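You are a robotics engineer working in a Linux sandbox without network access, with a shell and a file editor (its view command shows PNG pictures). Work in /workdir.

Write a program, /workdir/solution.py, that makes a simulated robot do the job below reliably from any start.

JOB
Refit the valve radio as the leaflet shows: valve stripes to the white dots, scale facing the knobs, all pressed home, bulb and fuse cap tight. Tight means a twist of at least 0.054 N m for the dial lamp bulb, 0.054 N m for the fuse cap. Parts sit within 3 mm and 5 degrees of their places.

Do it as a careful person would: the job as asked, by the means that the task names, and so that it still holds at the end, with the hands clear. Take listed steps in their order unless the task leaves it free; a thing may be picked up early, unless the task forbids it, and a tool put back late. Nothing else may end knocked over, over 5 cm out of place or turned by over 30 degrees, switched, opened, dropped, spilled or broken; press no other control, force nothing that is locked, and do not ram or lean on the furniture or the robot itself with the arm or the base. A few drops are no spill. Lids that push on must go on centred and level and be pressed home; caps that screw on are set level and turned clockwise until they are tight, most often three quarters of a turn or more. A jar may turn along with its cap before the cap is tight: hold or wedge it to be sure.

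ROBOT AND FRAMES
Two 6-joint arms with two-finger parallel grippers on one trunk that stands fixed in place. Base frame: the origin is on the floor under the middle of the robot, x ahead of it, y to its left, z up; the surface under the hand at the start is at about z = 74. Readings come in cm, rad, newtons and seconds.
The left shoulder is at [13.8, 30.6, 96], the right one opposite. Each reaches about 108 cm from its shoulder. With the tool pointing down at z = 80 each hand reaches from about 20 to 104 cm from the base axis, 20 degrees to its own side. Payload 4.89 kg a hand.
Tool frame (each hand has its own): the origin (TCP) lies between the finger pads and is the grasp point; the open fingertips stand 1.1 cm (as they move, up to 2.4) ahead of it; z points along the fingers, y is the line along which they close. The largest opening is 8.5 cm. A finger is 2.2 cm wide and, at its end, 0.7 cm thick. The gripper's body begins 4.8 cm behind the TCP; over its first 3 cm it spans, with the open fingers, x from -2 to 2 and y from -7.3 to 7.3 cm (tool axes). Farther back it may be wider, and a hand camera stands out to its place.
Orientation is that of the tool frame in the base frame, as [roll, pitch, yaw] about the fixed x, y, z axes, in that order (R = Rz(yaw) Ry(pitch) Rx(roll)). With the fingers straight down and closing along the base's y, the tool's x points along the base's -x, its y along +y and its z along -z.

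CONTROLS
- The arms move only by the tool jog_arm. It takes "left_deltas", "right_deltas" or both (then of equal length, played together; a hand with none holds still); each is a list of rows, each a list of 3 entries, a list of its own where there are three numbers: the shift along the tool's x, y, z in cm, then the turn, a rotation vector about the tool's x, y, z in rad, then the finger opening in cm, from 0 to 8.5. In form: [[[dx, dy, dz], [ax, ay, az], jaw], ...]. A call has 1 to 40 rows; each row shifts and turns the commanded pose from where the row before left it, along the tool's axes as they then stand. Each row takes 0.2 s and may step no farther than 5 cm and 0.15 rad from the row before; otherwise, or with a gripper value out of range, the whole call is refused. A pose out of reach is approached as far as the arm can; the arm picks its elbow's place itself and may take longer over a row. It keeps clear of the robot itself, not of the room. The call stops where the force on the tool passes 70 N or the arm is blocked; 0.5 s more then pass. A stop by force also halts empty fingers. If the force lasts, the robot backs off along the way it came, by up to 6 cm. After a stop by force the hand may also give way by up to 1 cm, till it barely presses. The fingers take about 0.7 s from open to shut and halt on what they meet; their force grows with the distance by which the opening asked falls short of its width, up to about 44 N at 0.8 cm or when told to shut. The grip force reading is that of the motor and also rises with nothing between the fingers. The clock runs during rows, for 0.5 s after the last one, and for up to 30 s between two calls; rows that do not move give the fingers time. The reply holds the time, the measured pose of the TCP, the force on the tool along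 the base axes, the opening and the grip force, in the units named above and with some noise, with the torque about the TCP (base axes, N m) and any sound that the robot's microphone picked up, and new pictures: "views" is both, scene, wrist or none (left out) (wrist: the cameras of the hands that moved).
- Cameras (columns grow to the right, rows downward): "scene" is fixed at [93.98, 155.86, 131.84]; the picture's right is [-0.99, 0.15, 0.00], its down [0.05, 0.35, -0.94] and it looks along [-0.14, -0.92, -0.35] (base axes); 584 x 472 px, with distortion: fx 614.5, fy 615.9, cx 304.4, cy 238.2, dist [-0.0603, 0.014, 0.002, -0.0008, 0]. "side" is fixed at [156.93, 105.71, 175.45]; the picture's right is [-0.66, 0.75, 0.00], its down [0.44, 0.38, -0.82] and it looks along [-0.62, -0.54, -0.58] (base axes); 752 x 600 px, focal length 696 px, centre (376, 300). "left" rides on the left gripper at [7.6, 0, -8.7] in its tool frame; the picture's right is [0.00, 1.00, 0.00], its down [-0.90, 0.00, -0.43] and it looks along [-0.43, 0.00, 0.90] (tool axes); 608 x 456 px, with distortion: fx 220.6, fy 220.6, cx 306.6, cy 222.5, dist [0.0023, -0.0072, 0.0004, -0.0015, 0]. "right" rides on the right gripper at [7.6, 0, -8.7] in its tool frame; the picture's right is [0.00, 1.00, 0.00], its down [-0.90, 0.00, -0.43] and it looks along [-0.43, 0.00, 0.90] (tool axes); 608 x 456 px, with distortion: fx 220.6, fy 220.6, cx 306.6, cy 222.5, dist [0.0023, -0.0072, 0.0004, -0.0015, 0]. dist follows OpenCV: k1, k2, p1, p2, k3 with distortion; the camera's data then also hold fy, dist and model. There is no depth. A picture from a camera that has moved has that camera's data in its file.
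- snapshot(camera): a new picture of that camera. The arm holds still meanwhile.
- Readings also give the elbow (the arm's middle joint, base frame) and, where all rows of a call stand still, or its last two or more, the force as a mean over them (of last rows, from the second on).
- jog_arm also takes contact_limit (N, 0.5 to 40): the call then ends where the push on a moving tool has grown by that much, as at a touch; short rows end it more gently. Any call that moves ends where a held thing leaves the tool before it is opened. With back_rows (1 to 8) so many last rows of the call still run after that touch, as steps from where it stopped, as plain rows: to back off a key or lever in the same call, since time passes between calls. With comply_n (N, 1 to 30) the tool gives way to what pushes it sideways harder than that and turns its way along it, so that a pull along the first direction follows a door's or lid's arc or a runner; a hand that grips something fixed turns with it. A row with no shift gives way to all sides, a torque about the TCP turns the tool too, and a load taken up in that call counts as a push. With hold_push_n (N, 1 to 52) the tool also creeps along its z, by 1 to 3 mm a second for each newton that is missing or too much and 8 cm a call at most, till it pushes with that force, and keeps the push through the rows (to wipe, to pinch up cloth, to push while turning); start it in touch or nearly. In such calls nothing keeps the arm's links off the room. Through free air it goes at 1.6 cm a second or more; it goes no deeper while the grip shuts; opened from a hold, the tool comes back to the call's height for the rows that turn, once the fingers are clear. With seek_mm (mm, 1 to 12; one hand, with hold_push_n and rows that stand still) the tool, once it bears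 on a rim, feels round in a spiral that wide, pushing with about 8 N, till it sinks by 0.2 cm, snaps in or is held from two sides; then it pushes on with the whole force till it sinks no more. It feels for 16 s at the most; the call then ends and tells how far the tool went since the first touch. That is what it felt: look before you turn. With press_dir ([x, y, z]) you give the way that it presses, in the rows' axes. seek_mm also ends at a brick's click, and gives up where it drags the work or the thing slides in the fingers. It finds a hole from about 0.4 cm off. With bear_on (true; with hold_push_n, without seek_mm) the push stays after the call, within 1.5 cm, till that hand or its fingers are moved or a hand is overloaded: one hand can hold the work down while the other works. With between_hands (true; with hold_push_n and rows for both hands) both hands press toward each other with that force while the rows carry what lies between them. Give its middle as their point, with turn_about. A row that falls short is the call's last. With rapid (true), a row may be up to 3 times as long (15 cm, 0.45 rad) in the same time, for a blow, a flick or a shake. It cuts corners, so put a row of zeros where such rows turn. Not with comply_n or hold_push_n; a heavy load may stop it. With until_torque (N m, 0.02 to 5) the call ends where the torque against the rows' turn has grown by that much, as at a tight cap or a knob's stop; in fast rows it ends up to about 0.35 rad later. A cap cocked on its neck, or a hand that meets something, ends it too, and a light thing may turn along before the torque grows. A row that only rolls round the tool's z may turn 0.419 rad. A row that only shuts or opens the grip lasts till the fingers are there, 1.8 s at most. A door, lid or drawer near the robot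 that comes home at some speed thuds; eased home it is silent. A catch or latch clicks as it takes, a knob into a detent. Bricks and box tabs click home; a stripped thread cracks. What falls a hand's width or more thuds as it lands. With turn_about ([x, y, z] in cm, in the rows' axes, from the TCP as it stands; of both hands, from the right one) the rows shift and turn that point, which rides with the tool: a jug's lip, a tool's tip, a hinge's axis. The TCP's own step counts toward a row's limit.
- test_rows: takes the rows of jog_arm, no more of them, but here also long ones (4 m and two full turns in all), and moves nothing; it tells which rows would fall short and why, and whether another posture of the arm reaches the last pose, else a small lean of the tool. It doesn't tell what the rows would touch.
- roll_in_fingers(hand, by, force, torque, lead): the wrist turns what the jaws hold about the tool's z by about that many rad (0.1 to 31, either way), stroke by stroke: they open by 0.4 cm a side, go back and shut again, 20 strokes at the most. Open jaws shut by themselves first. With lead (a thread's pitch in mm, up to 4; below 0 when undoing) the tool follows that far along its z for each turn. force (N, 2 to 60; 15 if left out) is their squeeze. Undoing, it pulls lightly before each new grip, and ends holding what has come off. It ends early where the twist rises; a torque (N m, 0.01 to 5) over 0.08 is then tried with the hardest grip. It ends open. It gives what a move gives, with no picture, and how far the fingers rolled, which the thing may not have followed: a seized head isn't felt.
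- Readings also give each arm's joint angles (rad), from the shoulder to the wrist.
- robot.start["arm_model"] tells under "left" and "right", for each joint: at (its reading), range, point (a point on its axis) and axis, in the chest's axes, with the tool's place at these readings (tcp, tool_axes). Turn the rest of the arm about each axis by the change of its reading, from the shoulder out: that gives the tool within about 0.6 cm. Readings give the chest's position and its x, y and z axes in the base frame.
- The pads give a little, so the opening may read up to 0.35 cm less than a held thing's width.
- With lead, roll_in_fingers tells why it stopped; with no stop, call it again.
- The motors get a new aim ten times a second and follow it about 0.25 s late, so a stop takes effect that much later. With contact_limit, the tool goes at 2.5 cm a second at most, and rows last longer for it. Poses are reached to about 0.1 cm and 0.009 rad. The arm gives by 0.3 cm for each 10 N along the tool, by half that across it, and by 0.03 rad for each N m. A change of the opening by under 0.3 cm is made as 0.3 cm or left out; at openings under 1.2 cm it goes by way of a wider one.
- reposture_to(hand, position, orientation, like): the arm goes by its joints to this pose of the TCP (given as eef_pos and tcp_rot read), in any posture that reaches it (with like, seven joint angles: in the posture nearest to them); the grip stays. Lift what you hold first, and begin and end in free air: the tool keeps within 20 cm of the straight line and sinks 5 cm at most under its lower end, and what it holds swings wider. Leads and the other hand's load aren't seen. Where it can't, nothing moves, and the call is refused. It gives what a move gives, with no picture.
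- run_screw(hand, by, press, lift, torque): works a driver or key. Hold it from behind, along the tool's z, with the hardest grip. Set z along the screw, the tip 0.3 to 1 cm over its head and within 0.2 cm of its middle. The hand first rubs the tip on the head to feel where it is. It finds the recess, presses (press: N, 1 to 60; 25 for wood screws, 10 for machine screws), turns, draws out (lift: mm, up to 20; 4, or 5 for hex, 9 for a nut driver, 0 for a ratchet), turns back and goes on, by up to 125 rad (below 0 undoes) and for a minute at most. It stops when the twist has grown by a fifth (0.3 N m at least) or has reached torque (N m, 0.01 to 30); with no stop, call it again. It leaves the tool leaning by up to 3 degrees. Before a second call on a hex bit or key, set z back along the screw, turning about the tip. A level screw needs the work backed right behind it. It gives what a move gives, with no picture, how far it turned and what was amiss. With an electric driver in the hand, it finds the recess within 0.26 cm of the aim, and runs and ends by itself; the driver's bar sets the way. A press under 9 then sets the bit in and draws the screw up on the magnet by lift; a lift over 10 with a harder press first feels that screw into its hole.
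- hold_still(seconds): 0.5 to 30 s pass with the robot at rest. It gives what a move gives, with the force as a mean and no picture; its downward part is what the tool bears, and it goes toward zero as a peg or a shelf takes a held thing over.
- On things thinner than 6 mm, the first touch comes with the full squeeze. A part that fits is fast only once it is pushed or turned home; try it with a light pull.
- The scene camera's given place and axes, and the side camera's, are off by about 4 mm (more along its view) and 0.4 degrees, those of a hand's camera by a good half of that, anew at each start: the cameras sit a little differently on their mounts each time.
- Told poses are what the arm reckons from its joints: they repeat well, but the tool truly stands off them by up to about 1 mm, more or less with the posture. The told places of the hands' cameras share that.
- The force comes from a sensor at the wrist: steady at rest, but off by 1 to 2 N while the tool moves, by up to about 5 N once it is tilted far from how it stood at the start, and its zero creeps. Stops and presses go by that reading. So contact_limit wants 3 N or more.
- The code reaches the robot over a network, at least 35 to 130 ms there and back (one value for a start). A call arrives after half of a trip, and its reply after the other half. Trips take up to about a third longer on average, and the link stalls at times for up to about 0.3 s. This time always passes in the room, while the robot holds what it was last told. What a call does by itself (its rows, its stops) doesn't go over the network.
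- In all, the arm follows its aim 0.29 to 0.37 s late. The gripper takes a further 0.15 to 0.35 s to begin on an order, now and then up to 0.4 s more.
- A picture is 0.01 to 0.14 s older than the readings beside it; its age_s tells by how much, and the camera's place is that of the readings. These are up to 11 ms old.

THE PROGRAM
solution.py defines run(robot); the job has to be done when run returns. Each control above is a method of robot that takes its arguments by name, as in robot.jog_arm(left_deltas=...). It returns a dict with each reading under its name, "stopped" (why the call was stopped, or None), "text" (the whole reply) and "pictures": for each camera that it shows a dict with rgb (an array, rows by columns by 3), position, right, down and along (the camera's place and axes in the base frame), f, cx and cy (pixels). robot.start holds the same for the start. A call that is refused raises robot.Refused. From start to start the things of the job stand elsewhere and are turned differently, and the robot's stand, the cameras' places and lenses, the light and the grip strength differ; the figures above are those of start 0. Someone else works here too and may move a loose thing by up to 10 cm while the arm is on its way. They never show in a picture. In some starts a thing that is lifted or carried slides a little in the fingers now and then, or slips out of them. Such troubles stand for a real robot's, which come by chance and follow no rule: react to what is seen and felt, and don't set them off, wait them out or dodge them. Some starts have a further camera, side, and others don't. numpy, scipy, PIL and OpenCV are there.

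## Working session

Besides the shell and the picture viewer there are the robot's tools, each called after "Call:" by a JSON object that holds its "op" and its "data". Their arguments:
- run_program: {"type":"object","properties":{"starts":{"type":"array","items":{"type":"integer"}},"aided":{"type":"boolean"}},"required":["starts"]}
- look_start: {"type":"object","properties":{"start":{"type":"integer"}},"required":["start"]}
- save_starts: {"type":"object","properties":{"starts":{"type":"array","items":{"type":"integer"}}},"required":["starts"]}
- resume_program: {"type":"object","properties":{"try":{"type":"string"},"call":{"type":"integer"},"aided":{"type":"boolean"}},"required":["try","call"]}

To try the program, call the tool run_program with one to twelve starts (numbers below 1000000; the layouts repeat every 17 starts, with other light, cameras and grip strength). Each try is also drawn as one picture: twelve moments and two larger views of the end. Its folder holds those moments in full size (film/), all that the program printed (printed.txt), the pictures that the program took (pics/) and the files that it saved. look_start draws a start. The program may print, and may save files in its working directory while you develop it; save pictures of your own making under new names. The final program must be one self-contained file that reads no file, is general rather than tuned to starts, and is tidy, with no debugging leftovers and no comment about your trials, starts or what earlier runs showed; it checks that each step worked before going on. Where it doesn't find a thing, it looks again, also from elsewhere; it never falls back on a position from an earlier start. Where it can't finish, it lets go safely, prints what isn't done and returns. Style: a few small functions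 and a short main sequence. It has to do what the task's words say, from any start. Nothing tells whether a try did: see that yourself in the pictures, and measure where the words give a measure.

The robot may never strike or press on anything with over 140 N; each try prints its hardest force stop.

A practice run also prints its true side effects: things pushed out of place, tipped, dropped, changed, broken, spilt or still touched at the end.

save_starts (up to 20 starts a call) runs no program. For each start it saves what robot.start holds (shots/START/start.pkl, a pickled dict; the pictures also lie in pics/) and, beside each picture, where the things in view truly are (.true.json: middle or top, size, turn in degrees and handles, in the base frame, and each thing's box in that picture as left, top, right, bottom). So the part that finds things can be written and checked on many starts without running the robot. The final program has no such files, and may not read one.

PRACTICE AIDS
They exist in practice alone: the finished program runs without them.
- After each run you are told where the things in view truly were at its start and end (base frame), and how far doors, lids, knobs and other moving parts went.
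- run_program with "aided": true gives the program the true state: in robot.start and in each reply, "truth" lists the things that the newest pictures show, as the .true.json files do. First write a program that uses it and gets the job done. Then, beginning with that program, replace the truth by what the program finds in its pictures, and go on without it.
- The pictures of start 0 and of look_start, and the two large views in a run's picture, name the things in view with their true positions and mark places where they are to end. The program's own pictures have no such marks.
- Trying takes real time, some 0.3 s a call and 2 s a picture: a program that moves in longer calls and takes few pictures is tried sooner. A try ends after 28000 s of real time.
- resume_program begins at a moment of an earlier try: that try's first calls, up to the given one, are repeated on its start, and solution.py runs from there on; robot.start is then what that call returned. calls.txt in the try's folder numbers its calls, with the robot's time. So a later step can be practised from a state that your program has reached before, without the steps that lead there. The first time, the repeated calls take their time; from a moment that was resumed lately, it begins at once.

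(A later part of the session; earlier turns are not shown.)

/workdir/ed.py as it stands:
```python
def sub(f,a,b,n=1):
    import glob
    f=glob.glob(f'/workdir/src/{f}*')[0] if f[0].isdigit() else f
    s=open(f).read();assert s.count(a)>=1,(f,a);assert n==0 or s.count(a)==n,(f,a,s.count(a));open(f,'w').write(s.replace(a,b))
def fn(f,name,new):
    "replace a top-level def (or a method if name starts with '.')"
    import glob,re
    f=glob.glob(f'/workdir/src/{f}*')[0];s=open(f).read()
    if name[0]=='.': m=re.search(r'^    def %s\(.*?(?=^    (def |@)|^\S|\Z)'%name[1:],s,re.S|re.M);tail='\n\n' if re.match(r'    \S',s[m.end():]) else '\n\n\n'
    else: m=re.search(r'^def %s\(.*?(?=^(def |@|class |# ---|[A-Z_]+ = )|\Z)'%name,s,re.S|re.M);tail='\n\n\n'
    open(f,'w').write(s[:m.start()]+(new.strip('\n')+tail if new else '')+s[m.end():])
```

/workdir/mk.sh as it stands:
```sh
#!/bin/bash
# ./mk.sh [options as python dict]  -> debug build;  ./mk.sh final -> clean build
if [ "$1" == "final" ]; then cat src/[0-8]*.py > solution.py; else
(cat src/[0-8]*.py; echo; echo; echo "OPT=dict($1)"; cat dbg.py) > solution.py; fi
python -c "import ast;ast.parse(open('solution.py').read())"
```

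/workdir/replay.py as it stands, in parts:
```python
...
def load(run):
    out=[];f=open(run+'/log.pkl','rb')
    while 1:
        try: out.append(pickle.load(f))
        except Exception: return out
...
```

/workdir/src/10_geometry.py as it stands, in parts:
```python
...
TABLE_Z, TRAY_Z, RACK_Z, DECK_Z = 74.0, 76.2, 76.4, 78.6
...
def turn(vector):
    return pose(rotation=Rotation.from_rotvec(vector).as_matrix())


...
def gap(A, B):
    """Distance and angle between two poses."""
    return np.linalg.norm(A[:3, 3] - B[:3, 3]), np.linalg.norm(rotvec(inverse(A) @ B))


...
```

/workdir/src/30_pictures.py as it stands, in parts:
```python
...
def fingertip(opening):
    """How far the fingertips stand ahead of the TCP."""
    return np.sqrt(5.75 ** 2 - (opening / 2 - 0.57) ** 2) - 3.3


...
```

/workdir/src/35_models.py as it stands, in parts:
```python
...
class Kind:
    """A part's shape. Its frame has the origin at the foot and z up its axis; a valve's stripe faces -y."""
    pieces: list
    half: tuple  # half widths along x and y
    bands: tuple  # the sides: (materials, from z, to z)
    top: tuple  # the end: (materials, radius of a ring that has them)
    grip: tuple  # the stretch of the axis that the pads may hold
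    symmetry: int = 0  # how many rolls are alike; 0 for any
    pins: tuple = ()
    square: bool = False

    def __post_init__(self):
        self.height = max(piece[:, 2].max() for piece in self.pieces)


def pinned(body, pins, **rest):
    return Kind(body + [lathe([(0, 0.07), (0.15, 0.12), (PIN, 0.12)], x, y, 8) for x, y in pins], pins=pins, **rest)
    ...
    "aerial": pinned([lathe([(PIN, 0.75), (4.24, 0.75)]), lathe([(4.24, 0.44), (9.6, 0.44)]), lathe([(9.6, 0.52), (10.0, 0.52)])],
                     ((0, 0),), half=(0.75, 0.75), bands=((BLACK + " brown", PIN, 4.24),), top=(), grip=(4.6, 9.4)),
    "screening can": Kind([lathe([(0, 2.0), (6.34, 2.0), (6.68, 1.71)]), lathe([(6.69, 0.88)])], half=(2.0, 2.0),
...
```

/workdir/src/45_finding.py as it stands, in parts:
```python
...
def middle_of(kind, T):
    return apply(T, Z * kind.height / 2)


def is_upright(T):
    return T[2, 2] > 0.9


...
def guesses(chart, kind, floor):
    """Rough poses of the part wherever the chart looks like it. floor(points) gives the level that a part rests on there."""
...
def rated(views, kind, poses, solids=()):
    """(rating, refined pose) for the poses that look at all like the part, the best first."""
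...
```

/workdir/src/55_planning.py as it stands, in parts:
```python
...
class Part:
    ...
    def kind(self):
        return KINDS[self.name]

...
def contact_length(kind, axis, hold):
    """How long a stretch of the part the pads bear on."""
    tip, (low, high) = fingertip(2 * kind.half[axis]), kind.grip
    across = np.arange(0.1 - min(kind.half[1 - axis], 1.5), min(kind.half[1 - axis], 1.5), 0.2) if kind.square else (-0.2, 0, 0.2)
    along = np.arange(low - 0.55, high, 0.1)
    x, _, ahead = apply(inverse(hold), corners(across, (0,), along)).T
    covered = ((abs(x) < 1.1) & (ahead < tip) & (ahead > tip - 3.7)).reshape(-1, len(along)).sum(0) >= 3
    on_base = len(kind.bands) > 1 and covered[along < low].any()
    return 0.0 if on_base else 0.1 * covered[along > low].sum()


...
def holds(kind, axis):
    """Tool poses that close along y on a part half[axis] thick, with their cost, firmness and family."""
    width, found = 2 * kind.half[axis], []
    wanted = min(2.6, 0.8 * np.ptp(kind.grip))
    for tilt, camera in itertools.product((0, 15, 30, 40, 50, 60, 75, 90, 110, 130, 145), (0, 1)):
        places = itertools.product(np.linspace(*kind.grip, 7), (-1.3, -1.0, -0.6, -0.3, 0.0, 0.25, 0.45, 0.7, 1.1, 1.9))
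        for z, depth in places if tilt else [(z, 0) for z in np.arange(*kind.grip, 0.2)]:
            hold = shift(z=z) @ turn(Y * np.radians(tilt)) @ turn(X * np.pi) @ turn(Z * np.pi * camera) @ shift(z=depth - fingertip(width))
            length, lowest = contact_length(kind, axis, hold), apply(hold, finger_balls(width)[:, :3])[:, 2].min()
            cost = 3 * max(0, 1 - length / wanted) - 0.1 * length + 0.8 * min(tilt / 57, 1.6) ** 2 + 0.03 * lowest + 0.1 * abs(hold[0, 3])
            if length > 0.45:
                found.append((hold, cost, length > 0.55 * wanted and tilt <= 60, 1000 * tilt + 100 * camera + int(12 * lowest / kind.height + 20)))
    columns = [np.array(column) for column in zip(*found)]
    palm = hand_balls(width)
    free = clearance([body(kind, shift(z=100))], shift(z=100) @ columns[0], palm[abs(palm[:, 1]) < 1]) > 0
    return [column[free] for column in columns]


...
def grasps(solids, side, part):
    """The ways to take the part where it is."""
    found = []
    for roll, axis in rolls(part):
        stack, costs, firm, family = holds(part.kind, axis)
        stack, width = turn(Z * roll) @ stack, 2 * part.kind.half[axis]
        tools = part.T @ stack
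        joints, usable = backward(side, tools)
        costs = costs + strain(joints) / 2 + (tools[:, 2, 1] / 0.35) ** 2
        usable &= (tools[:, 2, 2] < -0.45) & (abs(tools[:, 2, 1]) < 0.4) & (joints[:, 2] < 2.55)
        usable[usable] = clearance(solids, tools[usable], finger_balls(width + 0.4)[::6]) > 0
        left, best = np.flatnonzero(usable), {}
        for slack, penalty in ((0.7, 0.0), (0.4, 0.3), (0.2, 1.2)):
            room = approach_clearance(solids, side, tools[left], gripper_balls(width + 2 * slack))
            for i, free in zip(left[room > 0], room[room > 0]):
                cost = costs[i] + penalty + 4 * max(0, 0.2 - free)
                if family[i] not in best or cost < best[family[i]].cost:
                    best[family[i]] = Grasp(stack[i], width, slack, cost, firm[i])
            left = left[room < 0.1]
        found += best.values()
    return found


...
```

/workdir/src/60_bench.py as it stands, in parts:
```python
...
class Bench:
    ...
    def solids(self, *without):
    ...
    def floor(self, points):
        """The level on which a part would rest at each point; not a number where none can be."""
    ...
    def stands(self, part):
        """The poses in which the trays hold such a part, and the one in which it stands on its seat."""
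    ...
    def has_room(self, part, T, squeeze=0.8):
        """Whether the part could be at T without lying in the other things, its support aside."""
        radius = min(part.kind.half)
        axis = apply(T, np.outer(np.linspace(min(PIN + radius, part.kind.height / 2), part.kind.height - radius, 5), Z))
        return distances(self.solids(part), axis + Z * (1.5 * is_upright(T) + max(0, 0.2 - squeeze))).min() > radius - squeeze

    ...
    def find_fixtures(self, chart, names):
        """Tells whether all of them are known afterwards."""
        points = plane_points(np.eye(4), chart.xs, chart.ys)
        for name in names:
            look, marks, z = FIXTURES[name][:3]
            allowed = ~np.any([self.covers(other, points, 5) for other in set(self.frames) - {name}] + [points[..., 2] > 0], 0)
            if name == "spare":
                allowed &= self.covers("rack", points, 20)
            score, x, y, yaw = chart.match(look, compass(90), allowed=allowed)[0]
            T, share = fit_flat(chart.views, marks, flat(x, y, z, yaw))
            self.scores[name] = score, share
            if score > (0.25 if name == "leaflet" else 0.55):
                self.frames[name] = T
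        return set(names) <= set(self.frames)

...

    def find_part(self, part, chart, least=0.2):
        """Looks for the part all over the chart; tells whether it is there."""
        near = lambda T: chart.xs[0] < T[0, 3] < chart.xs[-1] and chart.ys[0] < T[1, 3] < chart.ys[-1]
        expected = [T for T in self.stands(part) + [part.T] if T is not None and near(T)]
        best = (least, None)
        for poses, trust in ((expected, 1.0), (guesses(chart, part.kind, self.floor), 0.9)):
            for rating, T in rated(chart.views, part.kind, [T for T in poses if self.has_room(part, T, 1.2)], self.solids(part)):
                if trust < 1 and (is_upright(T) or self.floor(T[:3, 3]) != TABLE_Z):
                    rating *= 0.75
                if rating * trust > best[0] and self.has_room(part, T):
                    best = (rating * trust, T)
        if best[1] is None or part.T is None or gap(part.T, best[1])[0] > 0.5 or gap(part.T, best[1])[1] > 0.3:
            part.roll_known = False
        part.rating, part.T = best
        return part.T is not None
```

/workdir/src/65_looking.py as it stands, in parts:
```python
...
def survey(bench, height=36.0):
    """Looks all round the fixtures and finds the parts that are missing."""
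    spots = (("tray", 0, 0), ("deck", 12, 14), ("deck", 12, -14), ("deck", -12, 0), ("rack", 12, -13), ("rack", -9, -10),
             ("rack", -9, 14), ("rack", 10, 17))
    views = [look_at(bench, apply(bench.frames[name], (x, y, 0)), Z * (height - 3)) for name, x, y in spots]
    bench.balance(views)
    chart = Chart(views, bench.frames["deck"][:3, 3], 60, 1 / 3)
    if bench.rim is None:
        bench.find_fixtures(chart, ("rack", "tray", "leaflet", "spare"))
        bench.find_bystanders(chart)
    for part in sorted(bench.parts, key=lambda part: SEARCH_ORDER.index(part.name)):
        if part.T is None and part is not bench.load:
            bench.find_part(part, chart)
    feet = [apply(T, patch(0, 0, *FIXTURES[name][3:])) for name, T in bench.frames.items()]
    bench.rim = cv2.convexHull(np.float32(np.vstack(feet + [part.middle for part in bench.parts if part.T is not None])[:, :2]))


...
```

Call:
{"op": "run_program", "data": {"starts": [12,9], "aided": true}}

```text
start 12: the program ran to its end; ended at 400 s after 246 calls; force stops 0; side effects: none; picture: runs/020_start12/film.png
truly, at the start (base frame, cm): radio chassis middle [73.4, 28.5, 78.8], turned -135.0 degrees; mains fuse middle [41.6, 16.6, 76.4], turned -132.0 degrees; tuning scale middle [41.2, 8.7, 81.2], turned 138.0 degrees; rectifier valve middle [102.2, 40.1, 75.5], turned -172.0 degrees; output valve middle [107.4, 53.1, 75.5], turned -45.0 degrees; detector valve middle [82.9, 52.8, 78.7], turned 164.0 degrees; amplifier valve middle [97.2, 34.7, 75.4], turned 26.0 degrees; mixer valve middle [72.3, 57.0, 75.4], turned -141.0 degrees; square coil can middle [73.3, 49.0, 75.5], turned 46.0 degrees; square coil can middle [76.7, 66.0, 75.5], turned -137.0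 degrees; smoothing capacitor middle [87.7, 57.3, 78.6], turned -45.0 degrees; voltage plug middle [92.3, 61.6, 76.8], turned -72.0 degrees; telescopic aerial middle [102.7, 51.1, 80.1], turned -45.0 degrees; round screening can middle [57.4, 9.6, 79.5], turned -132.0 degrees; round screening can middle [53.2, 4.9, 79.5], turned -132.0 degrees; control knob middle [52.7, 13.4, 77.1], turned -132.0 degrees
truly, at the end (base frame, cm): radio chassis middle [73.4, 28.5, 78.8], turned -135.0 degrees; tuning scale middle [41.2, 8.7, 81.2], turned 138.0 degrees; rectifier valve middle [102.2, 40.1, 75.5], turned -172.0 degrees; output valve middle [107.4, 53.1, 75.5], turned -45.0 degrees; detector valve middle [82.9, 52.8, 78.7], turned 164.0 degrees; amplifier valve middle [97.2, 34.7, 75.4], turned 26.0 degrees; mixer valve middle [72.3, 57.0, 75.4], turned -141.0 degrees; square coil can middle [73.3, 49.0, 75.5], turned 46.0 degrees; square coil can middle [76.7, 66.0, 75.5], turned -137.0 degrees; smoothing capacitor middle [87.7, 57.3, 78.6], turned -45.0 degrees; voltage plug middle [92.3, 61.6, 76.8], turned -71.0 degrees; telescopic aerial middle [102.7, 51.2, 80.1], turned -44.0 degrees; round screening can middle [57.4, 9.6, 79.5], turned -132.0 degrees; round screening can middle [53.2, 4.9, 79.5], turned -132.0 degrees; control knob middle [52.7, 13.4, 77.1], turned -132.0 degrees; control knob middle [49.1, 9.3, 77.1], turned -132.0 degrees
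aerial: the fingers did not close on it; trying again
aerial: the fingers did not close on it; trying again
aerial: the fingers did not close on it; trying again
aerial: the fingers did not close on it; trying again
aerial: the fingers did not close on it; trying again
aerial: the fingers did not close on it; trying again
aerial: the fingers did not close on it; trying again
aerial: the fingers did not close on it; trying again
aerial: the fingers did not close on it; trying again
aerial: the fingers did not close on it; trying again
aerial: the fingers did not close on it; trying again
aerial: the fingers did not close on it; trying again
aerial: the fingers did not close on it; trying again
aerial: the fingers did not close on it; trying again
Traceback (most recent call last):
  File "solution.py", line 1713, in run
    if not part.fitted and i in OPT.get('only',range(OPT.get('upto',19))): fit(bench,part)
                                                                           ~~~^^^^^^^^^^^^
  File "solution.py", line 1672, in g
    try: r=f(*a,**k)
           ~^^^^^^^^
  File "solution.py", line 1610, in fit
    raise Trouble(f"the {part.name} could not be fitted")
<run_path>.Trouble: the aerial could not be fitted

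calls 246 time 399.8 cpu 44

start 9: the program ran to its end; ended at 396 s after 251 calls; force stops 0; side effects: none; picture: runs/020_start9/film.png
truly, at the start (base frame, cm): radio chassis middle [69.9, -32.9, 78.8], turned 94.0 degrees; mains fuse middle [40.8, -24.5, 76.4], turned -176.0 degrees; tuning scale middle [35.0, -30.0, 81.2], turned 94.0 degrees; rectifier valve middle [102.5, -41.5, 79.6], turned -90.0 degrees; output valve middle [110.6, -48.4, 75.5], turned -25.0 degrees; detector valve middle [85.5, -41.4, 75.4], turned -122.0 degrees; amplifier valve middle [102.8, -34.3, 78.7], turned 57.0 degrees; mixer valve middle [102.0, -53.7, 75.4], turned 101.0 degrees; square coil can middle [91.5, -12.3, 75.5], turned -35.0 degrees; square coil can middle [87.7, -49.6, 75.5], turned -106.0 degrees; smoothing capacitor middle [91.1, -42.8, 75.5], turned -117.0 degrees; voltage plug middle [89.5, -23.9, 75.0], turned 22.0 degrees; telescopic aerial middle [108.8, -41.5, 80.1], turned -90.0 degrees; round screening can middle [47.2, -40.6, 79.5], turned -176.0 degrees; round screening can middle [41.0, -41.1, 79.5], turned -176.0 degrees; control knob middle [46.5, -34.6, 77.1], turned -176.0 degrees
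truly, at the end (base frame, cm): radio chassis middle [69.9, -32.9, 78.8], turned 94.0 degrees; mains fuse middle [40.8, -24.5, 76.4], turned -176.0 degrees; tuning scale middle [35.0, -30.0, 81.2], turned 94.0 degrees; rectifier valve middle [102.5, -41.5, 79.6], turned -90.0 degrees; output valve middle [110.6, -48.4, 75.5], turned -25.0 degrees; detector valve middle [85.5, -41.4, 75.4], turned -122.0 degrees; amplifier valve middle [102.8, -34.3, 78.7], turned 57.0 degrees; mixer valve middle [102.0, -53.7, 75.4], turned 101.0 degrees; square coil can middle [91.5, -12.3, 75.5], turned -35.0 degrees; square coil can middle [87.7, -49.6, 75.5], turned -106.0 degrees; smoothing capacitor middle [91.1, -42.8, 75.5], turned -117.0 degrees; voltage plug middle [89.5, -23.9, 75.0], turned 22.0 degrees; telescopic aerial middle [108.7, -41.4, 80.1], turned -97.0 degrees; round screening can middle [47.2, -40.6, 79.5], turned -176.0 degrees; round screening can middle [41.0, -41.1, 79.5], turned -176.0 degrees; control knob middle [46.5, -34.6, 77.1], turned -176.0 degrees
aerial: the fingers did not close on it; trying again
aerial: the fingers did not close on it; trying again
aerial: the fingers did not close on it; trying again
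aerial: the fingers did not close on it; trying again
aerial: the fingers did not close on it; trying again
aerial: the fingers did not close on it; trying again
aerial: the fingers did not close on it; trying again
aerial: the fingers did not close on it; trying again
aerial: the fingers did not close on it; trying again
aerial: the fingers did not close on it; trying again
aerial: the fingers did not close on it; trying again
aerial: the fingers did not close on it; trying again
aerial: the fingers did not close on it; trying again
aerial: the fingers did not close on it; trying again
Traceback (most recent call last):
  File "solution.py", line 1713, in run
    if not part.fitted and i in OPT.get('only',range(OPT.get('upto',19))): fit(bench,part)
                                                                           ~~~^^^^^^^^^^^^
  File "solution.py", line 1672, in g
    try: r=f(*a,**k)
           ~^^^^^^^^
  File "solution.py", line 1610, in fit
    raise Trouble(f"the {part.name} could not be fitted")
<run_path>.Trouble: the aerial could not be fitted

calls 251 time 396.4 cpu 40
```

```bash
cd /workdir && head -42 runs/020_start12/log.txt | cut -c1-330; head -36 runs/020_start9/log.txt | cut -c1-330; sed -n 8,15p v/o1.txt >/dev/null
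```

```text
   0    0s c  0 overview 
  12   15s c  4   Bench.find_fixtures -> {'deck': [0.94, 0.73], 'rack': [1.0, 0.8], 'tray': [0.96, 0.62]}
  19   31s c  5   Bench.find_fixtures -> {'deck': [0.94, 0.73], 'rack': [1.0, 0.8], 'tray': [0.96, 0.62], 'leaflet': [0.66, 0.55]}
  19   31s c  5 overview -> ('left', {'deck': '(73.12 28.38 78.60 up yaw-135 tilt0.0)', 'rack': '(89.81 54.65 76.40 up yaw-135 tilt0.0)', 'tray': '(44.39 12.44 76.20 up yaw-132 tilt0.0)', 'leaflet': '(82.71 10.25 74.00 up yaw-136 tilt0.0)'})
  25   43s c  5 calibrate -> (array([-0.03,  0.11,  0.12]), array([-0.22,  0.15,  0.07]), '(73.37 28.52 78.60 up yaw-135 tilt0.0)', [([73.4, 28.5, 78.8], -135.0)])
  25   43s c  5 survey 
  41   66s c  9   Bench.find_fixtures -> {'deck': [0.94, 0.73], 'rack': [1.14, 0.86], 'tray': [0.98, 0.88], 'leaflet': [0.58, 0.27], 'spare': [0.6, 0.96]}
  41   66s c 12   Bench.find_part -> capacitor (87.75 57.32 75.10 up yaw-126 tilt0.0) r0.32 err[0.05 0.02 0.03] tyaw-45.0 ttilt0
  41   66s c 16   Bench.find_part -> plug (91.57 63.94 77.40 ax-71 el0) r0.37 err[-0.18  0.73  0.6 ] tyaw-72.0 ttilt0
  41   66s c 17   Bench.find_part -> mixer (70.63 60.16 75.32 ax-61 el0) r0.42 err[ 0.09 -0.03 -0.08] tyaw-141.0 ttilt92
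  41   66s c 19   Bench.find_part -> detector (83.02 52.79 75.10 up yaw-138 tilt0.0) r0.90 err[ 0.12 -0.01  0.04] tyaw164.0 ttilt0
  41   66s c 20   Bench.find_part -> coil can (74.26 63.71 75.48 ax43 el0) r0.64 err[ 0.02  0.02 -0.02] tyaw-137.0 ttilt90
  41   66s c 21   Bench.find_part -> coil can (75.72 51.51 75.48 ax-132 el0) r0.61 err[ -3.23 -17.01  -0.02] tyaw-137.0 ttilt90
  41   66s c 23   Bench.find_part -> output (110.43 50.17 75.47 ax135 el0) r0.53 err[ 0.05  0.05 -0.03] tyaw-45.0 ttilt90
  41   66s c 25   Bench.find_part -> amplifier (98.21 31.35 75.32 ax105 el0) r0.51 err[ 0.09  0.18 -0.08] tyaw26.0 ttilt92
  41   66s c 27   Bench.find_part -> rectifier (98.20 38.65 75.49 ax27 el0) r0.32 err[ 0.04  0.62 -0.01] tyaw-172.0 ttilt90
  41   66s c 27   Bench.find_part -> knob (47.28 15.00 76.20 up yaw-134 tilt0.0) r0.72 err[-5.42  1.6  -0.  ] tyaw-132.0 ttilt0
  41   66s c 27   Bench.find_part -> knob (49.20 9.31 76.20 up yaw-127 tilt0.0) r0.62 err[-3.5  -4.09 -0.  ] tyaw-132.0 ttilt0
  41   66s c 27   Bench.find_part -> knob (52.85 13.43 76.20 up yaw-134 tilt0.0) r0.61 err[ 0.15  0.03 -0.  ] tyaw-132.0 ttilt0
  41   66s c 28   Bench.find_part -> screening can (53.30 4.92 76.20 up yaw-141 tilt0.0) r0.29 err[0.1  0.02 0.05] tyaw-132.0 ttilt0
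  41   66s c 28   Bench.find_part -> screening can (57.43 9.59 76.20 up yaw-135 tilt0.0) r0.27 err[4.23 4.69 0.05] tyaw-132.0 ttilt0
  41   66s c 30   Bench.find_part -> bulb (63.42 46.05 74.62 ax4 el0) r0.71 
  41   66s c 31   Bench.find_part -> fuse cap (38.78 22.51 76.20 up yaw-125 tilt0.0) r0.53 
  41   66s c 32   Bench.find_part -> aerial (102.76 51.18 75.10 up yaw-145 tilt0.0) r0.51 err[0.06 0.08 0.  ] tyaw-45.0 ttilt0
  41   66s c 32   Bench.find_part -> scale (41.40 8.64 76.20 up yaw139 tilt0.0) r0.84 err[ 0.2  -0.06  0.  ] tyaw138.0 ttilt0
  41   66s c 33   Bench.find_part -> fuse (41.76 16.54 74.80 up yaw-131 tilt0.0) r0.50 
  41   66s c 33 survey -> ({'deck': '(73.37 28.52 78.60 up yaw-135 tilt0.0)', 'rack': '(90.22 54.86 76.40 up yaw-135 tilt0.0)', 'tray': '(44.76 12.60 76.20 up yaw-131 tilt0.0)', 'leaflet': '(93.20 -4.40 74.00 up yaw12 tilt0.0)', 'spare': '(105.74 69.71 76.20 up yaw45 tilt0.0)'}, 8)
  41   66s c 33 fit #0 aerial
  41   66s c 33   inspect aerial
  43   96s c 33     Bench.find_part -> aerial (102.83 51.11 75.10 up yaw-156 tilt0.0) r0.50 err[0.13 0.01 0.  ] tyaw-45.0 ttilt0
  43   96s c 33   inspect -> (102.83 51.11 75.10 up yaw-156 tilt0.0) roll_known True err[0.13 0.01 0.  ] tyaw-45.0 ttilt0
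  43   96s c 34   next_move -> 460 options; tilt30 z8.3 x0.3 w1.50 sl0.7 c0.2 goal(90.70 32.41 77.35 up yaw150 tilt0.0) seat=True
  43   96s c 34   pick tilt30 z8.3 x0.3 w1.50 sl0.7 c0.2 goal(90.70 32.41 77.35 up yaw150 tilt0.0)
  55  119s c 34     !! pick the fingers did not close on it
  55  119s c 34   recover 
  56  120s c 34   inspect aerial
  58  123s c 34     Bench.find_part -> aerial (102.81 51.14 75.10 up yaw-151 tilt0.0) r0.75 err[0.11 0.04 0.  ] tyaw-45.0 ttilt0
  58  123s c 34   inspect -> (102.81 51.14 75.10 up yaw-151 tilt0.0) roll_known True err[0.11 0.04 0.  ] tyaw-45.0 ttilt0
  58  123s c 34   next_move -> 485 options; tilt30 z8.3 x0.3 w1.50 sl0.7 c0.2 goal(90.70 32.41 77.35 up yaw150 tilt0.0) seat=True
  58  123s c 34   pick tilt30 z8.3 x0.3 w1.50 sl0.7 c0.2 goal(90.70 32.41 77.35 up yaw150 tilt0.0)
  70  140s c 34     !! pick the fingers did not close on it
  70  140s c 34   recover 
   0    0s c  0 overview 
  12   15s c  4   Bench.find_fixtures -> {'deck': [0.73, 0.82], 'rack': [0.93, 0.91], 'tray': [1.0, 0.82]}
  19   31s c  5   Bench.find_fixtures -> {'deck': [0.73, 0.82], 'rack': [0.93, 0.91], 'tray': [1.0, 0.82], 'leaflet': [0.69, 0.77]}
  19   31s c  5 overview -> ('right', {'deck': '(69.94 -32.87 78.60 up yaw94 tilt0.0)', 'rack': '(102.24 -30.03 76.40 up yaw180 tilt0.0)', 'tray': '(40.21 -29.50 76.20 up yaw-176 tilt0.0)', 'leaflet': '(80.57 -57.63 74.00 up yaw-178 tilt0.0)'})
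  25   43s c  5 calibrate -> (array([ 0.07,  0.12, -0.41]), array([-0.02, -0.13, -0.09]), '(70.01 -32.86 78.60 up yaw94 tilt0.0)', [([69.9, -32.9, 78.8], 94.0)])
  25   43s c  5 survey 
  41   66s c  9   Bench.find_fixtures -> {'deck': [0.73, 0.82], 'rack': [1.11, 0.89], 'tray': [0.96, 0.85], 'leaflet': [0.61, 0.0], 'spare': [0.47, 0.58]}
  41   66s c 11   Bench.find_part -> capacitor (92.80 -39.66 75.53 ax-117 el0) r0.75 err[0.07 0.01 0.03] tyaw-117.0 ttilt90
  41   66s c 15   Bench.find_part -> plug (91.05 -23.16 75.00 ax-156 el0) r0.75 err[-0.    0.06  0.  ] tyaw22.0 ttilt90
  41   66s c 17   Bench.find_part -> mixer (102.92 -57.27 75.32 ax104 el0) r0.68 err[ 0.07 -0.03 -0.08] tyaw101.0 ttilt92
  41   66s c 18   Bench.find_part -> detector (88.81 -42.83 75.32 ax155 el0) r0.50 err[ 0.01  0.11 -0.08] tyaw-122.0 ttilt92
  41   66s c 19   Bench.find_part -> coil can (89.06 -44.99 75.48 ax-106 el0) r0.45 err[ 0.43  1.37 -0.02] tyaw-106.0 ttilt90
  41   66s c 21   Bench.find_part -> coil can (88.12 -15.39 75.48 ax43 el0) r0.36 err[ 2.89 36.52 -0.02] tyaw-106.0 ttilt90
  41   66s c 23   Bench.find_part -> output (114.56 -50.17 75.47 ax154 el0) r0.37 err[ 0.15  0.06 -0.03] tyaw-25.0 ttilt90
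  41   66s c 24   Bench.find_part -> amplifier (102.86 -34.29 75.10 up yaw170 tilt0.0) r0.71 err[0.06 0.01 0.04] tyaw57.0 ttilt0
  41   66s c 26   Bench.find_part -> rectifier (102.60 -41.47 75.10 up yaw179 tilt0.0) r0.27 err[0.1  0.03 0.04] tyaw-90.0 ttilt0
  41   66s c 26   Bench.find_part -> knob (43.79 -29.59 76.20 up yaw-176 tilt0.0) r0.79 err[-2.71  5.01 -0.  ] tyaw-176.0 ttilt0
  41   66s c 26   Bench.find_part -> knob (46.65 -34.56 76.20 up yaw-176 tilt0.0) r0.65 err[ 0.15  0.04 -0.  ] tyaw-176.0 ttilt0
  41   66s c 26   Bench.find_part -> knob (41.19 -35.00 76.20 up yaw-179 tilt0.0) r0.63 err[-5.31 -0.4  -0.  ] tyaw-176.0 ttilt0
  41   66s c 26   Bench.find_part -> screening can (47.27 -40.61 76.20 up yaw-177 tilt0.0) r0.71 err[6.27 0.49 0.05] tyaw-176.0 ttilt0
  41   66s c 27   Bench.find_part -> screening can (41.09 -41.03 76.20 up yaw-155 tilt0.0) r0.72 err[0.09 0.07 0.05] tyaw-176.0 ttilt0
  41   66s c 28   Bench.find_part -> bulb (54.71 -40.64 74.62 ax143 el0) r0.78 
  41   66s c 29   Bench.find_part -> fuse cap (42.91 -18.31 76.20 up yaw-168 tilt0.0) r0.46 
  41   66s c 31   Bench.find_part -> aerial (108.89 -41.43 75.10 up yaw-172 tilt0.0) r0.39 err[0.09 0.07 0.  ] tyaw-90.0 ttilt0
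  41   66s c 31   Bench.find_part -> scale (35.09 -29.98 76.20 up yaw94 tilt0.0) r0.82 err[0.09 0.02 0.  ] tyaw94.0 ttilt0
  41   66s c 31   Bench.find_part -> fuse (43.79 -28.26 76.20 up yaw0 tilt0.0) r0.38 
  41   66s c 31 survey -> ({'deck': '(70.01 -32.86 78.60 up yaw94 tilt0.0)', 'rack': '(102.58 -29.95 76.40 up yaw-180 tilt0.0)', 'tray': '(40.28 -29.60 76.20 up yaw-176 tilt0.0)', 'leaflet': '(80.34 -57.20 74.00 up yaw180 tilt0.0)'}, 0)
  41   66s c 31 fit #0 aerial
  41   66s c 31   inspect aerial
  43   94s c 31     Bench.find_part -> aerial (108.84 -41.46 75.10 up yaw-156 tilt0.0) r0.45 err[0.04 0.04 0.  ] tyaw-90.0 ttilt0
  43   94s c 31   inspect -> (108.84 -41.46 75.10 up yaw-156 tilt0.0) roll_known True err[0.04 0.04 0.  ] tyaw-90.0 ttilt0
  43   94s c 32   next_move -> 144 options; tilt40 z8.8 x0.9 w1.50 sl0.7 c0.5 goal(61.68 -48.54 77.35 up yaw-116 tilt0.0) seat=True
  43   94s c 32   pick tilt40 z8.8 x0.9 w1.50 sl0.7 c0.5 goal(61.68 -48.54 77.35 up yaw-116 tilt0.0)
  55  115s c 32     !! pick the fingers did not close on it
  55  115s c 32   recover 
  56  116s c 32   inspect aerial
```

```bash
cd /workdir && cat > calls.py <<'EOF'
import replay,sys,glob,numpy as np
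np.set_printoptions(precision=2,suppress=True,linewidth=200)
run=glob.glob('runs/%03d_start%s'%(int(sys.argv[1]),sys.argv[2]))[0];a,b=int(sys.argv[3]),int(sys.argv[4])
h='right' if int(sys.argv[2])%17 in(5,9) else 'left'
for n,name,kw,d in replay.load(run):
    if a<=n<=b:
        if name=='snapshot': print(n,'snap');continue
        rows=kw.get(h+'_deltas',[])
        print(n,name[:4],len(rows),rows and round(rows[-1][2],2),{k:v for k,v in kw.items() if 'deltas' not in k and k not in('press_dir','hand')} or '','p',np.array(d[h+'_eef_pos']),'F',np.array(d[h+'_wrist_force']),'T',np.array(d[h+'_torque']).round(3).tolist(),'o',d[h+'_opening'],d[h+'_grasp_force'],(d.get('stopped') or '')[:60],*[l[:150] for l in d['text'].split('\n') if name!='jog_arm' and name!='hold_still' and not l.startswith(('left','right','chest','time')) or l.startswith('heard')])
EOF
python calls.py 20 12 44 56
```

```text
44 jog_ 26 2.9  p [102.58  51.03  89.42] F [ 0.  -1.   0.1] T [0.11, 0.03, 0.07] o 2.87 0.1 
45 snap
46 jog_ 4 2.9  p [102.49  50.99  88.35] F [-0.1 -1.   0.8] T [0.07, 0.06, 0.06] o 2.87 0.1 
47 jog_ 2 2.9  p [102.5   50.96  88.32] F [ 0.5 -0.7  0.7] T [0.05, 0.09, 0.08] o 2.87 0.0 
48 jog_ 2 2.9  p [102.64  51.06  88.43] F [ 0.6 -0.7  0.5] T [0.06, 0.11, 0.08] o 2.87 0.0 
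49 jog_ 2 2.9  p [102.59  51.01  88.35] F [ 0.2 -0.4  0.8] T [-0.01, 0.09, 0.04] o 2.87 0.0 
50 jog_ 13 2.9 {'contact_limit': 6} p [102.59  50.99  83.36] F [ 0.8 -1.2  1.1] T [0.11, 0.18, 0.11] o 2.87 0.1 
51 jog_ 2 2.9  p [102.59  51.    83.38] F [ 1.  -1.2  1.4] T [0.1, 0.21, 0.12] o 2.87 0.0 
52 jog_ 2 2.9  p [102.49  51.01  83.38] F [ 0.1 -0.9  0.7] T [0.08, 0.05, 0.07] o 2.87 0.1 
53 jog_ 2 2.9  p [102.58  50.99  83.38] F [ 0.3 -1.2  1. ] T [0.1, 0.09, 0.08] o 2.87 0.1 
54 jog_ 1 0.3  p [102.57  51.    83.38] F [ 0.  -0.9  1. ] T [0.06, 0.05, 0.05] o 0.99 29.5 
55 jog_ 1 2.9  p [102.57  51.    83.38] F [ 0.1 -1.   0.9] T [0.09, 0.06, 0.06] o 2.87 0.0 
56 jog_ 2 2.9  p [102.59  51.    86.01] F [ 0.4 -0.6  0.2] T [0.05, 0.03, 0.05] o 2.87 0.0 
```

```bash
cd /workdir && python - <<'EOF'
from ed import *
sub('35','''    square: bool = False

    def __post_init__(self):
        self.height = max(piece[:, 2].max() for piece in self.pieces)
''','''    square: bool = False
    widths: tuple = None  # where the pads hold it, along x and y

    def __post_init__(self):
        self.height = max(piece[:, 2].max() for piece in self.pieces)
        self.widths = self.widths or tuple(2 * half for half in self.half)
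''')
sub('35','top=(), grip=(4.6, 9.4)),','top=(), grip=(4.6, 9.4),\n                     widths=(1.0, 1.0)),')
sub('55','fingertip(2 * kind.half[axis])','fingertip(kind.widths[axis])')
sub('55','width, found = 2 * kind.half[axis], []','width, found = kind.widths[axis], []')
sub('55','turn(Z * roll) @ stack, 2 * part.kind.half[axis]','turn(Z * roll) @ stack, part.kind.widths[axis]')
sub('55','on a part half[axis] thick','on the part\'s width along that axis')
sub('65','("rack", "tray", "leaflet", "spare"))','("rack", "tray", "spare"))')
sub('60','''if score > (0.25 if name == "leaflet" else 0.55):''','''if score > (0.35 if name in ("leaflet", "spare") else 0.55):''')
fn('60','.find_part','''
    def find_part(self, part, chart, least=0.2):
        """Looks for the part where it is expected, and else all over the chart; tells whether it is there."""
        near = lambda T: chart.xs[0] < T[0, 3] < chart.xs[-1] and chart.ys[0] < T[1, 3] < chart.ys[-1]
        best = self.best_pose(part, chart, [T for T in self.stands(part) + [part.T] if T is not None and near(T)], (least, None))
        if best[0] < (0.6 if part.kind.bands else least + 0.01):
            best = self.best_pose(part, chart, guesses(chart, part.kind, self.floor), best)
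        if best[1] is None or part.T is None or gap(part.T, best[1])[0] > 0.5 or gap(part.T, best[1])[1] > 0.3:
            part.roll_known = False
        part.rating, part.T = best
        return part.T is not None

    def best_pose(self, part, chart, poses, best):
        """The best (rating, refined pose) among these and the one given. Poses that parts seldom take count less."""
        for rating, T in rated(chart.views, part.kind, [T for T in poses if self.has_room(part, T, 1.2)], self.solids(part)):
            on_stand = any(gap(T, stand)[0] < 0.7 for stand in self.stands(part))
            rating *= 1.0 if on_stand else 0.9 if not is_upright(T) and self.floor(middle_of(part.kind, T)) == TABLE_Z else 0.65
            if rating > best[0] and self.has_room(part, T):
                best = (rating, T)
        return best
''')
EOF
./mk.sh "upto=19"
```

```text
(no output)
```

Call:
{"op": "run_program", "data": {"starts": [12,9], "aided": true}}

```text
start 12: the program ran to its end; ended at 243 s after 142 calls; force stops 0; side effects: none; picture: runs/021_start12/film.png
truly, at the start (base frame, cm): radio chassis middle [73.4, 28.5, 78.8], turned -135.0 degrees; mains fuse middle [41.6, 16.6, 76.4], turned -132.0 degrees; tuning scale middle [41.2, 8.7, 81.2], turned 138.0 degrees; rectifier valve middle [102.2, 40.1, 75.5], turned -172.0 degrees; output valve middle [107.4, 53.1, 75.5], turned -45.0 degrees; detector valve middle [82.9, 52.8, 78.7], turned 164.0 degrees; amplifier valve middle [97.2, 34.7, 75.4], turned 26.0 degrees; mixer valve middle [72.3, 57.0, 75.4], turned -141.0 degrees; square coil can middle [73.3, 49.0, 75.5], turned 46.0 degrees; square coil can middle [76.7, 66.0, 75.5], turned -137.0 degrees; smoothing capacitor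 middle [87.7, 57.3, 78.6], turned -45.0 degrees; voltage plug middle [92.3, 61.6, 76.8], turned -72.0 degrees; telescopic aerial middle [102.7, 51.1, 80.1], turned -45.0 degrees; round screening can middle [57.4, 9.6, 79.5], turned -132.0 degrees; round screening can middle [53.2, 4.9, 79.5], turned -132.0 degrees; control knob middle [52.7, 13.4, 77.1], turned -132.0 degrees
truly, at the end (base frame, cm): radio chassis middle [73.4, 28.5, 78.8], turned -135.0 degrees; mains fuse middle [41.6, 16.6, 76.4], turned -132.0 degrees; tuning scale middle [78.3, 19.3, 83.6], turned -135.0 degrees; rectifier valve middle [102.2, 40.1, 75.5], turned -172.0 degrees; output valve middle [107.4, 53.1, 75.5], turned -45.0 degrees; detector valve middle [82.9, 52.8, 78.7], turned 164.0 degrees; amplifier valve middle [97.2, 34.7, 75.4], turned 26.0 degrees; mixer valve middle [72.3, 57.0, 75.4], turned -141.0 degrees; square coil can middle [73.3, 49.0, 75.5], turned 46.0 degrees; square coil can middle [76.7, 66.0, 75.5], turned -137.0 degrees; smoothing capacitor middle [87.7, 57.3, 78.6], turned -45.0 degrees; voltage plug middle [92.3, 61.6, 76.8], turned -71.0 degrees; telescopic aerial middle [90.6, 32.4, 82.4], turned -108.0 degrees; round screening can middle [57.4, 9.6, 79.5], turned -132.0 degrees; round screening can middle [53.2, 4.9, 79.5], turned -132.0 degrees; control knob middle [52.7, 13.4, 77.1], turned -132.0 degrees
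Traceback (most recent call last):
  File "solution.py", line 1720, in run
    if not part.fitted and i in OPT.get('only',range(OPT.get('upto',19))): fit(bench,part)
                                                                           ~~~^^^^^^^^^^^^
  File "solution.py", line 1679, in g
    try: r=f(*a,**k)
           ~^^^^^^^^
  File "solution.py", line 1609, in fit
    if advance(bench, part):
       ~~~~~~~^^^^^^^^^^^^^
  File "solution.py", line 1539, in advance
    views = inspect(bench, part)
  File "solution.py", line 1679, in g
    try: r=f(*a,**k)
           ~^^^^^^^^
  File "solution.py", line 1286, in inspect
    for angle in (1.7, -1.7, np.pi) * (is_upright(part.T) and len(part.kind.bands) > 1):
                 ~~~~~~~~~~~~~~~~~~~^~~~~~~~~~~~~~~~~~~~~~~~~~~~~~~~~~~~~~~~~~~~~~~~~~~
TypeError: can't multiply sequence by non-int of type 'numpy.bool'

calls 142 time 243.1 cpu 35

start 9: the program ran to its end; ended at 203 s after 112 calls; force stops 0; side effects: none; picture: runs/021_start9/film.png
truly, at the start (base frame, cm): radio chassis middle [69.9, -32.9, 78.8], turned 94.0 degrees; mains fuse middle [40.8, -24.5, 76.4], turned -176.0 degrees; tuning scale middle [35.0, -30.0, 81.2], turned 94.0 degrees; rectifier valve middle [102.5, -41.5, 79.6], turned -90.0 degrees; output valve middle [110.6, -48.4, 75.5], turned -25.0 degrees; detector valve middle [85.5, -41.4, 75.4], turned -122.0 degrees; amplifier valve middle [102.8, -34.3, 78.7], turned 57.0 degrees; mixer valve middle [102.0, -53.7, 75.4], turned 101.0 degrees; square coil can middle [91.5, -12.3, 75.5], turned -35.0 degrees; square coil can middle [87.7, -49.6, 75.5], turned -106.0 degrees; smoothing capacitor middle [91.1, -42.8, 75.5], turned -117.0 degrees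; voltage plug middle [89.5, -23.9, 75.0], turned 22.0 degrees; telescopic aerial middle [108.8, -41.5, 80.1], turned -90.0 degrees; round screening can middle [47.2, -40.6, 79.5], turned -176.0 degrees; round screening can middle [41.0, -41.1, 79.5], turned -176.0 degrees; control knob middle [46.5, -34.6, 77.1], turned -176.0 degrees
truly, at the end (base frame, cm): radio chassis middle [69.9, -32.9, 78.8], turned 94.0 degrees; mains fuse middle [40.8, -24.5, 76.4], turned -176.0 degrees; tuning scale middle [59.8, -30.6, 83.6], turned 94.0 degrees; rectifier valve middle [102.5, -41.5, 79.6], turned -90.0 degrees; output valve middle [110.6, -48.4, 75.5], turned -25.0 degrees; detector valve middle [85.5, -41.4, 75.4], turned -122.0 degrees; amplifier valve middle [102.8, -34.3, 78.7], turned 57.0 degrees; mixer valve middle [102.0, -53.7, 75.4], turned 101.0 degrees; square coil can middle [91.5, -12.3, 75.5], turned -35.0 degrees; square coil can middle [87.7, -49.6, 75.5], turned -106.0 degrees; smoothing capacitor middle [91.1, -42.8, 75.5], turned -117.0 degrees; voltage plug middle [89.5, -23.9, 75.0], turned 22.0 degrees; telescopic aerial middle [61.6, -48.6, 82.4], turned -94.0 degrees; round screening can middle [47.2, -40.6, 79.5], turned -176.0 degrees; round screening can middle [41.0, -41.1, 79.5], turned -176.0 degrees; control knob middle [46.5, -34.6, 77.1], turned -176.0 degrees
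Traceback (most recent call last):
  File "solution.py", line 1720, in run
    if not part.fitted and i in OPT.get('only',range(OPT.get('upto',19))): fit(bench,part)
                                                                           ~~~^^^^^^^^^^^^
  File "solution.py", line 1679, in g
    try: r=f(*a,**k)
           ~^^^^^^^^
  File "solution.py", line 1609, in fit
    if advance(bench, part):
       ~~~~~~~^^^^^^^^^^^^^
  File "solution.py", line 1539, in advance
    views = inspect(bench, part)
  File "solution.py", line 1679, in g
    try: r=f(*a,**k)
           ~^^^^^^^^
  File "solution.py", line 1286, in inspect
    for angle in (1.7, -1.7, np.pi) * (is_upright(part.T) and len(part.kind.bands) > 1):
                 ~~~~~~~~~~~~~~~~~~~^~~~~~~~~~~~~~~~~~~~~~~~~~~~~~~~~~~~~~~~~~~~~~~~~~~
TypeError: can't multiply sequence by non-int of type 'numpy.bool'

calls 112 time 203.1 cpu 34
```

```bash
cd /workdir && sed -i 's/return part.T is not None$/return part.T is not None/; s/    return T\[2, 2\] > 0.9/    return bool(T[2, 2] > 0.9)/' src/45_finding.py && sed -n '/fit #0/,$p' runs/021_start12/log.txt | head -40 | cut -c1-200; python calls.py 21 12 58 85 | cut -c1-150; grep -n 'state_02\|fit #2' runs/021_start*/log.txt
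```

```text
  41   66s c 32 fit #0 aerial
  41   66s c 32   inspect aerial
  43   96s c 33     Bench.find_part -> aerial (102.81 51.12 75.10 up yaw-144 tilt0.0) r0.56 err[0.11 0.02 0.  ] tyaw-45.0 ttilt0
  43   96s c 33   inspect -> (102.81 51.12 75.10 up yaw-144 tilt0.0) roll_known True err[0.11 0.02 0.  ] tyaw-45.0 ttilt0
  43   96s c 33   next_move -> 428 options; tilt30 z8.3 x0.3 w1.00 sl0.7 c0.2 goal(90.69 32.39 77.35 up yaw150 tilt0.0) seat=True
  43   96s c 33   pick tilt30 z8.3 x0.3 w1.00 sl0.7 c0.2 goal(90.69 32.39 77.35 up yaw150 tilt0.0)
  55  119s c 33   pick -> open 0.99
  56  122s c 33   measure_load 
  57  122s c 33   measure_load -> hold change [-0.01  0.   -0.04] [ 0.03  0.13 -0.  ] deck [-0.03  0.01  0.  ]
  57  122s c 33   set_in ('(90.71 32.41 77.35 up yaw150 tilt0.0)', (1.25, 5.6, 26))
  80  153s c 34         heard: snap
  87  161s c 34     ease_down -> height -0.11 F[-1.  -2.1 19.2] at [90.49 32.52 85.56]
  89  166s c 34 fit #1 scale
  89  166s c 34   inspect scale
  91  170s c 34     Bench.find_part -> scale (41.21 8.67 76.20 up yaw138 tilt0.0) r0.79 err[ 0.01 -0.03  0.  ] tyaw138.0 ttilt0
  91  170s c 34   inspect -> (41.21 8.67 76.20 up yaw138 tilt0.0) roll_known True err[ 0.01 -0.03  0.  ] tyaw138.0 ttilt0
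  91  170s c 34   next_move -> 67 options; tilt0 z8.8 x0.0 w0.40 sl0.7 c-0.1 goal(78.34 19.33 78.60 up yaw-135 tilt0.0) seat=True
  91  170s c 34   pick tilt0 z8.8 x0.0 w0.40 sl0.7 c-0.1 goal(78.34 19.33 78.60 up yaw-135 tilt0.0)
 103  189s c 34   pick -> open 0.4
 104  193s c 34   measure_load 
 105  193s c 34   measure_load -> hold change [-0.2  -0.   -0.03] [0.  1.3 0. ] deck [ 0.01 -0.    0.  ]
 105  193s c 34   set_in ('(78.33 19.32 78.60 up yaw-135 tilt0.0)', (4.3, 4.9, 26))
 119  209s c 34     ease_down -> height 3.92 F[0.3 0.9 4.4] at [78.36 19.32 91.39]
 138  234s c 34     ease_down -> height -0.12 F[ 0.1 -0.1 16.9] at [78.34 19.31 87.36]
 140  238s c 34 fit #2 coil can
 140  238s c 34   inspect coil can
 142  243s c 35     Bench.find_part -> coil can (74.26 63.73 75.48 ax45 el0) r0.37 err[-0.03  0.1  -0.02] tyaw-137.0 ttilt90
 142  243s c 35 Traceback (most recent call last):
  File "solution.py", line 1720, in run
    if not part.fitted and i in OPT.get('only',range(OPT.get('upto',19))): fit(bench,part)
                                                                           ~~~^^^^^^^^^^^^
  File "solution.py", line 1679, in g
    try: r=f(*a,**k)
           ~^^^^^^^^
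  File "solution.py", line 1609, in fit
    if advance(bench, part):
       ~~~~~~~^^^^^^^^^^^^^
  File "solution.py", line 1539, in advance
    views = inspect(bench, part)
  File "solution.py", line 1679, in g
58 jog_ 2 0.0  p [90.51 32.61 91.21] F [ 0.1 -0.9  0.2] T [0.13, -0.01, 0.03] o 0.99 43.5 
59 jog_ 2 0.0  p [90.51 32.59 91.29] F [-0.1 -1.3 -0.4] T [0.15, -0.04, 0.08] o 0.99 44.1 
60 jog_ 2 0.0  p [90.51 32.61 91.28] F [ 0.4 -1.9 -0.2] T [0.22, 0.03, 0.06] o 0.99 43.6 
61 jog_ 2 0.0  p [90.51 32.61 91.28] F [ 0.2 -1.6 -0.3] T [0.21, 0.0, 0.07] o 0.99 43.6 
62 hold 0 [] {'seconds': 0.5} p [90.5  32.61 91.27] F [ 0.1 -1.8 -0.3] T [0.22, -0.03, 0.08] o 0.99 43.8 
63 jog_ 13 0.0 {'contact_limit': 3} p [90.56 32.59 88.63] F [ 0.1 -1.4  0.4] T [0.22, 0.02, 0.06] o 0.99 43.7 
64 jog_ 13 0.0 {'contact_limit': 3} p [90.58 32.64 86.78] F [ 0.  -1.7  1.1] T [0.13, 0.05, 0.04] o 0.99 43.8 stopped in row 12 (left hand): the force
65 jog_ 9 0.0 {'contact_limit': 3} p [90.54 32.55 86.69] F [-0.9 -3.   0.9] T [0.07, -0.06, 0.08] o 0.99 43.4 stopped in row 3 (left hand): the force 
66 jog_ 8 0.0 {'contact_limit': 3} p [90.55 32.57 86.71] F [-0.4 -2.8  0.9] T [-0.02, 0.03, 0.03] o 0.99 43.2 stopped in row 3 (left hand): the force 
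67 jog_ 8 0.0 {'contact_limit': 3} p [90.54 32.63 86.77] F [-0.7 -1.8  0.2] T [0.18, -0.09, 0.11] o 0.99 43.9 stopped in row 3 (left hand): the force 
68 jog_ 9 0.0 {'contact_limit': 3} p [90.53 32.6  86.69] F [-0.4 -3.9  0.8] T [0.01, 0.05, 0.07] o 0.99 44.1 stopped in row 3 (left hand): the force o
69 jog_ 8 0.0 {'contact_limit': 3} p [90.52 32.56 86.72] F [-0.6 -3.4  1.5] T [0.03, 0.08, 0.05] o 0.99 44.1 stopped in row 4 (left hand): the force o
70 jog_ 2 0.0  p [90.53 32.59 86.67] F [-1.  -3.5  3.7] T [-0.05, 0.09, 0.04] o 0.99 43.4 
71 jog_ 2 0.0  p [90.52 32.58 86.62] F [-0.5 -3.   3.8] T [0.04, 0.15, 0.04] o 0.99 44.0 
72 jog_ 2 0.0  p [90.51 32.55 86.53] F [-0.7 -2.5  4.9] T [0.05, 0.13, 0.03] o 0.99 43.4 
73 jog_ 2 0.0  p [90.52 32.58 86.49] F [-1.  -3.6  5.6] T [-0.03, 0.14, 0.03] o 0.99 43.3 
74 jog_ 2 0.0  p [90.52 32.56 86.47] F [-1.4 -2.7  5.9] T [0.0, 0.07, 0.05] o 0.99 43.6 
75 jog_ 2 0.0  p [90.52 32.56 86.24] F [-0.9 -2.8  4.1] T [0.06, 0.06, 0.08] o 0.99 43.6 
76 jog_ 2 0.0  p [90.52 32.57 86.17] F [-1.3 -2.7  7.7] T [0.07, 0.11, 0.06] o 0.99 44.0 
77 jog_ 2 0.0  p [90.52 32.57 86.12] F [-1.4 -2.5  9.6] T [0.04, 0.13, 0.05] o 0.99 42.9 
78 jog_ 2 0.0  p [90.52 32.57 86.02] F [-2.  -2.8 12.4] T [0.04, 0.1, 0.07] o 0.99 43.2 
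79 jog_ 2 0.0  p [90.49 32.57 85.98] F [-1.8 -2.7 14.8] T [0.05, 0.18, 0.03] o 1.06 43.6 
80 jog_ 2 0.0  p [90.46 32.52 85.57] F [ 1.  -2.5 11.5] T [0.13, -0.04, 0.08] o 1.06 43.5  heard: snap
81 jog_ 2 0.0  p [90.49 32.53 85.56] F [-1.1 -3.1 15.5] T [0.09, 0.08, 0.08] o 1.06 43.6 
82 jog_ 2 0.0  p [90.47 32.55 85.56] F [-0.2 -3.8 18.2] T [0.04, 0.05, 0.09] o 1.06 44.1 
83 jog_ 2 0.0  p [90.48 32.53 85.56] F [-2.1 -2.3 22.1] T [0.15, 0.13, 0.09] o 1.06 43.8 
84 jog_ 2 0.0  p [90.45 32.52 85.56] F [-0.5 -2.5 23.5] T [0.16, 0.12, 0.07] o 1.06 42.8 
85 jog_ 2 0.0  p [90.44 32.53 85.56] F [-0.1 -2.4 25. ] T [0.11, 0.13, 0.05] o 1.06 43.2 
runs/021_start12/log.txt:52: 140  238s c 34 fit #2 coil can
runs/021_start9/log.txt:51: 110  200s c 33 fit #2 coil can
```

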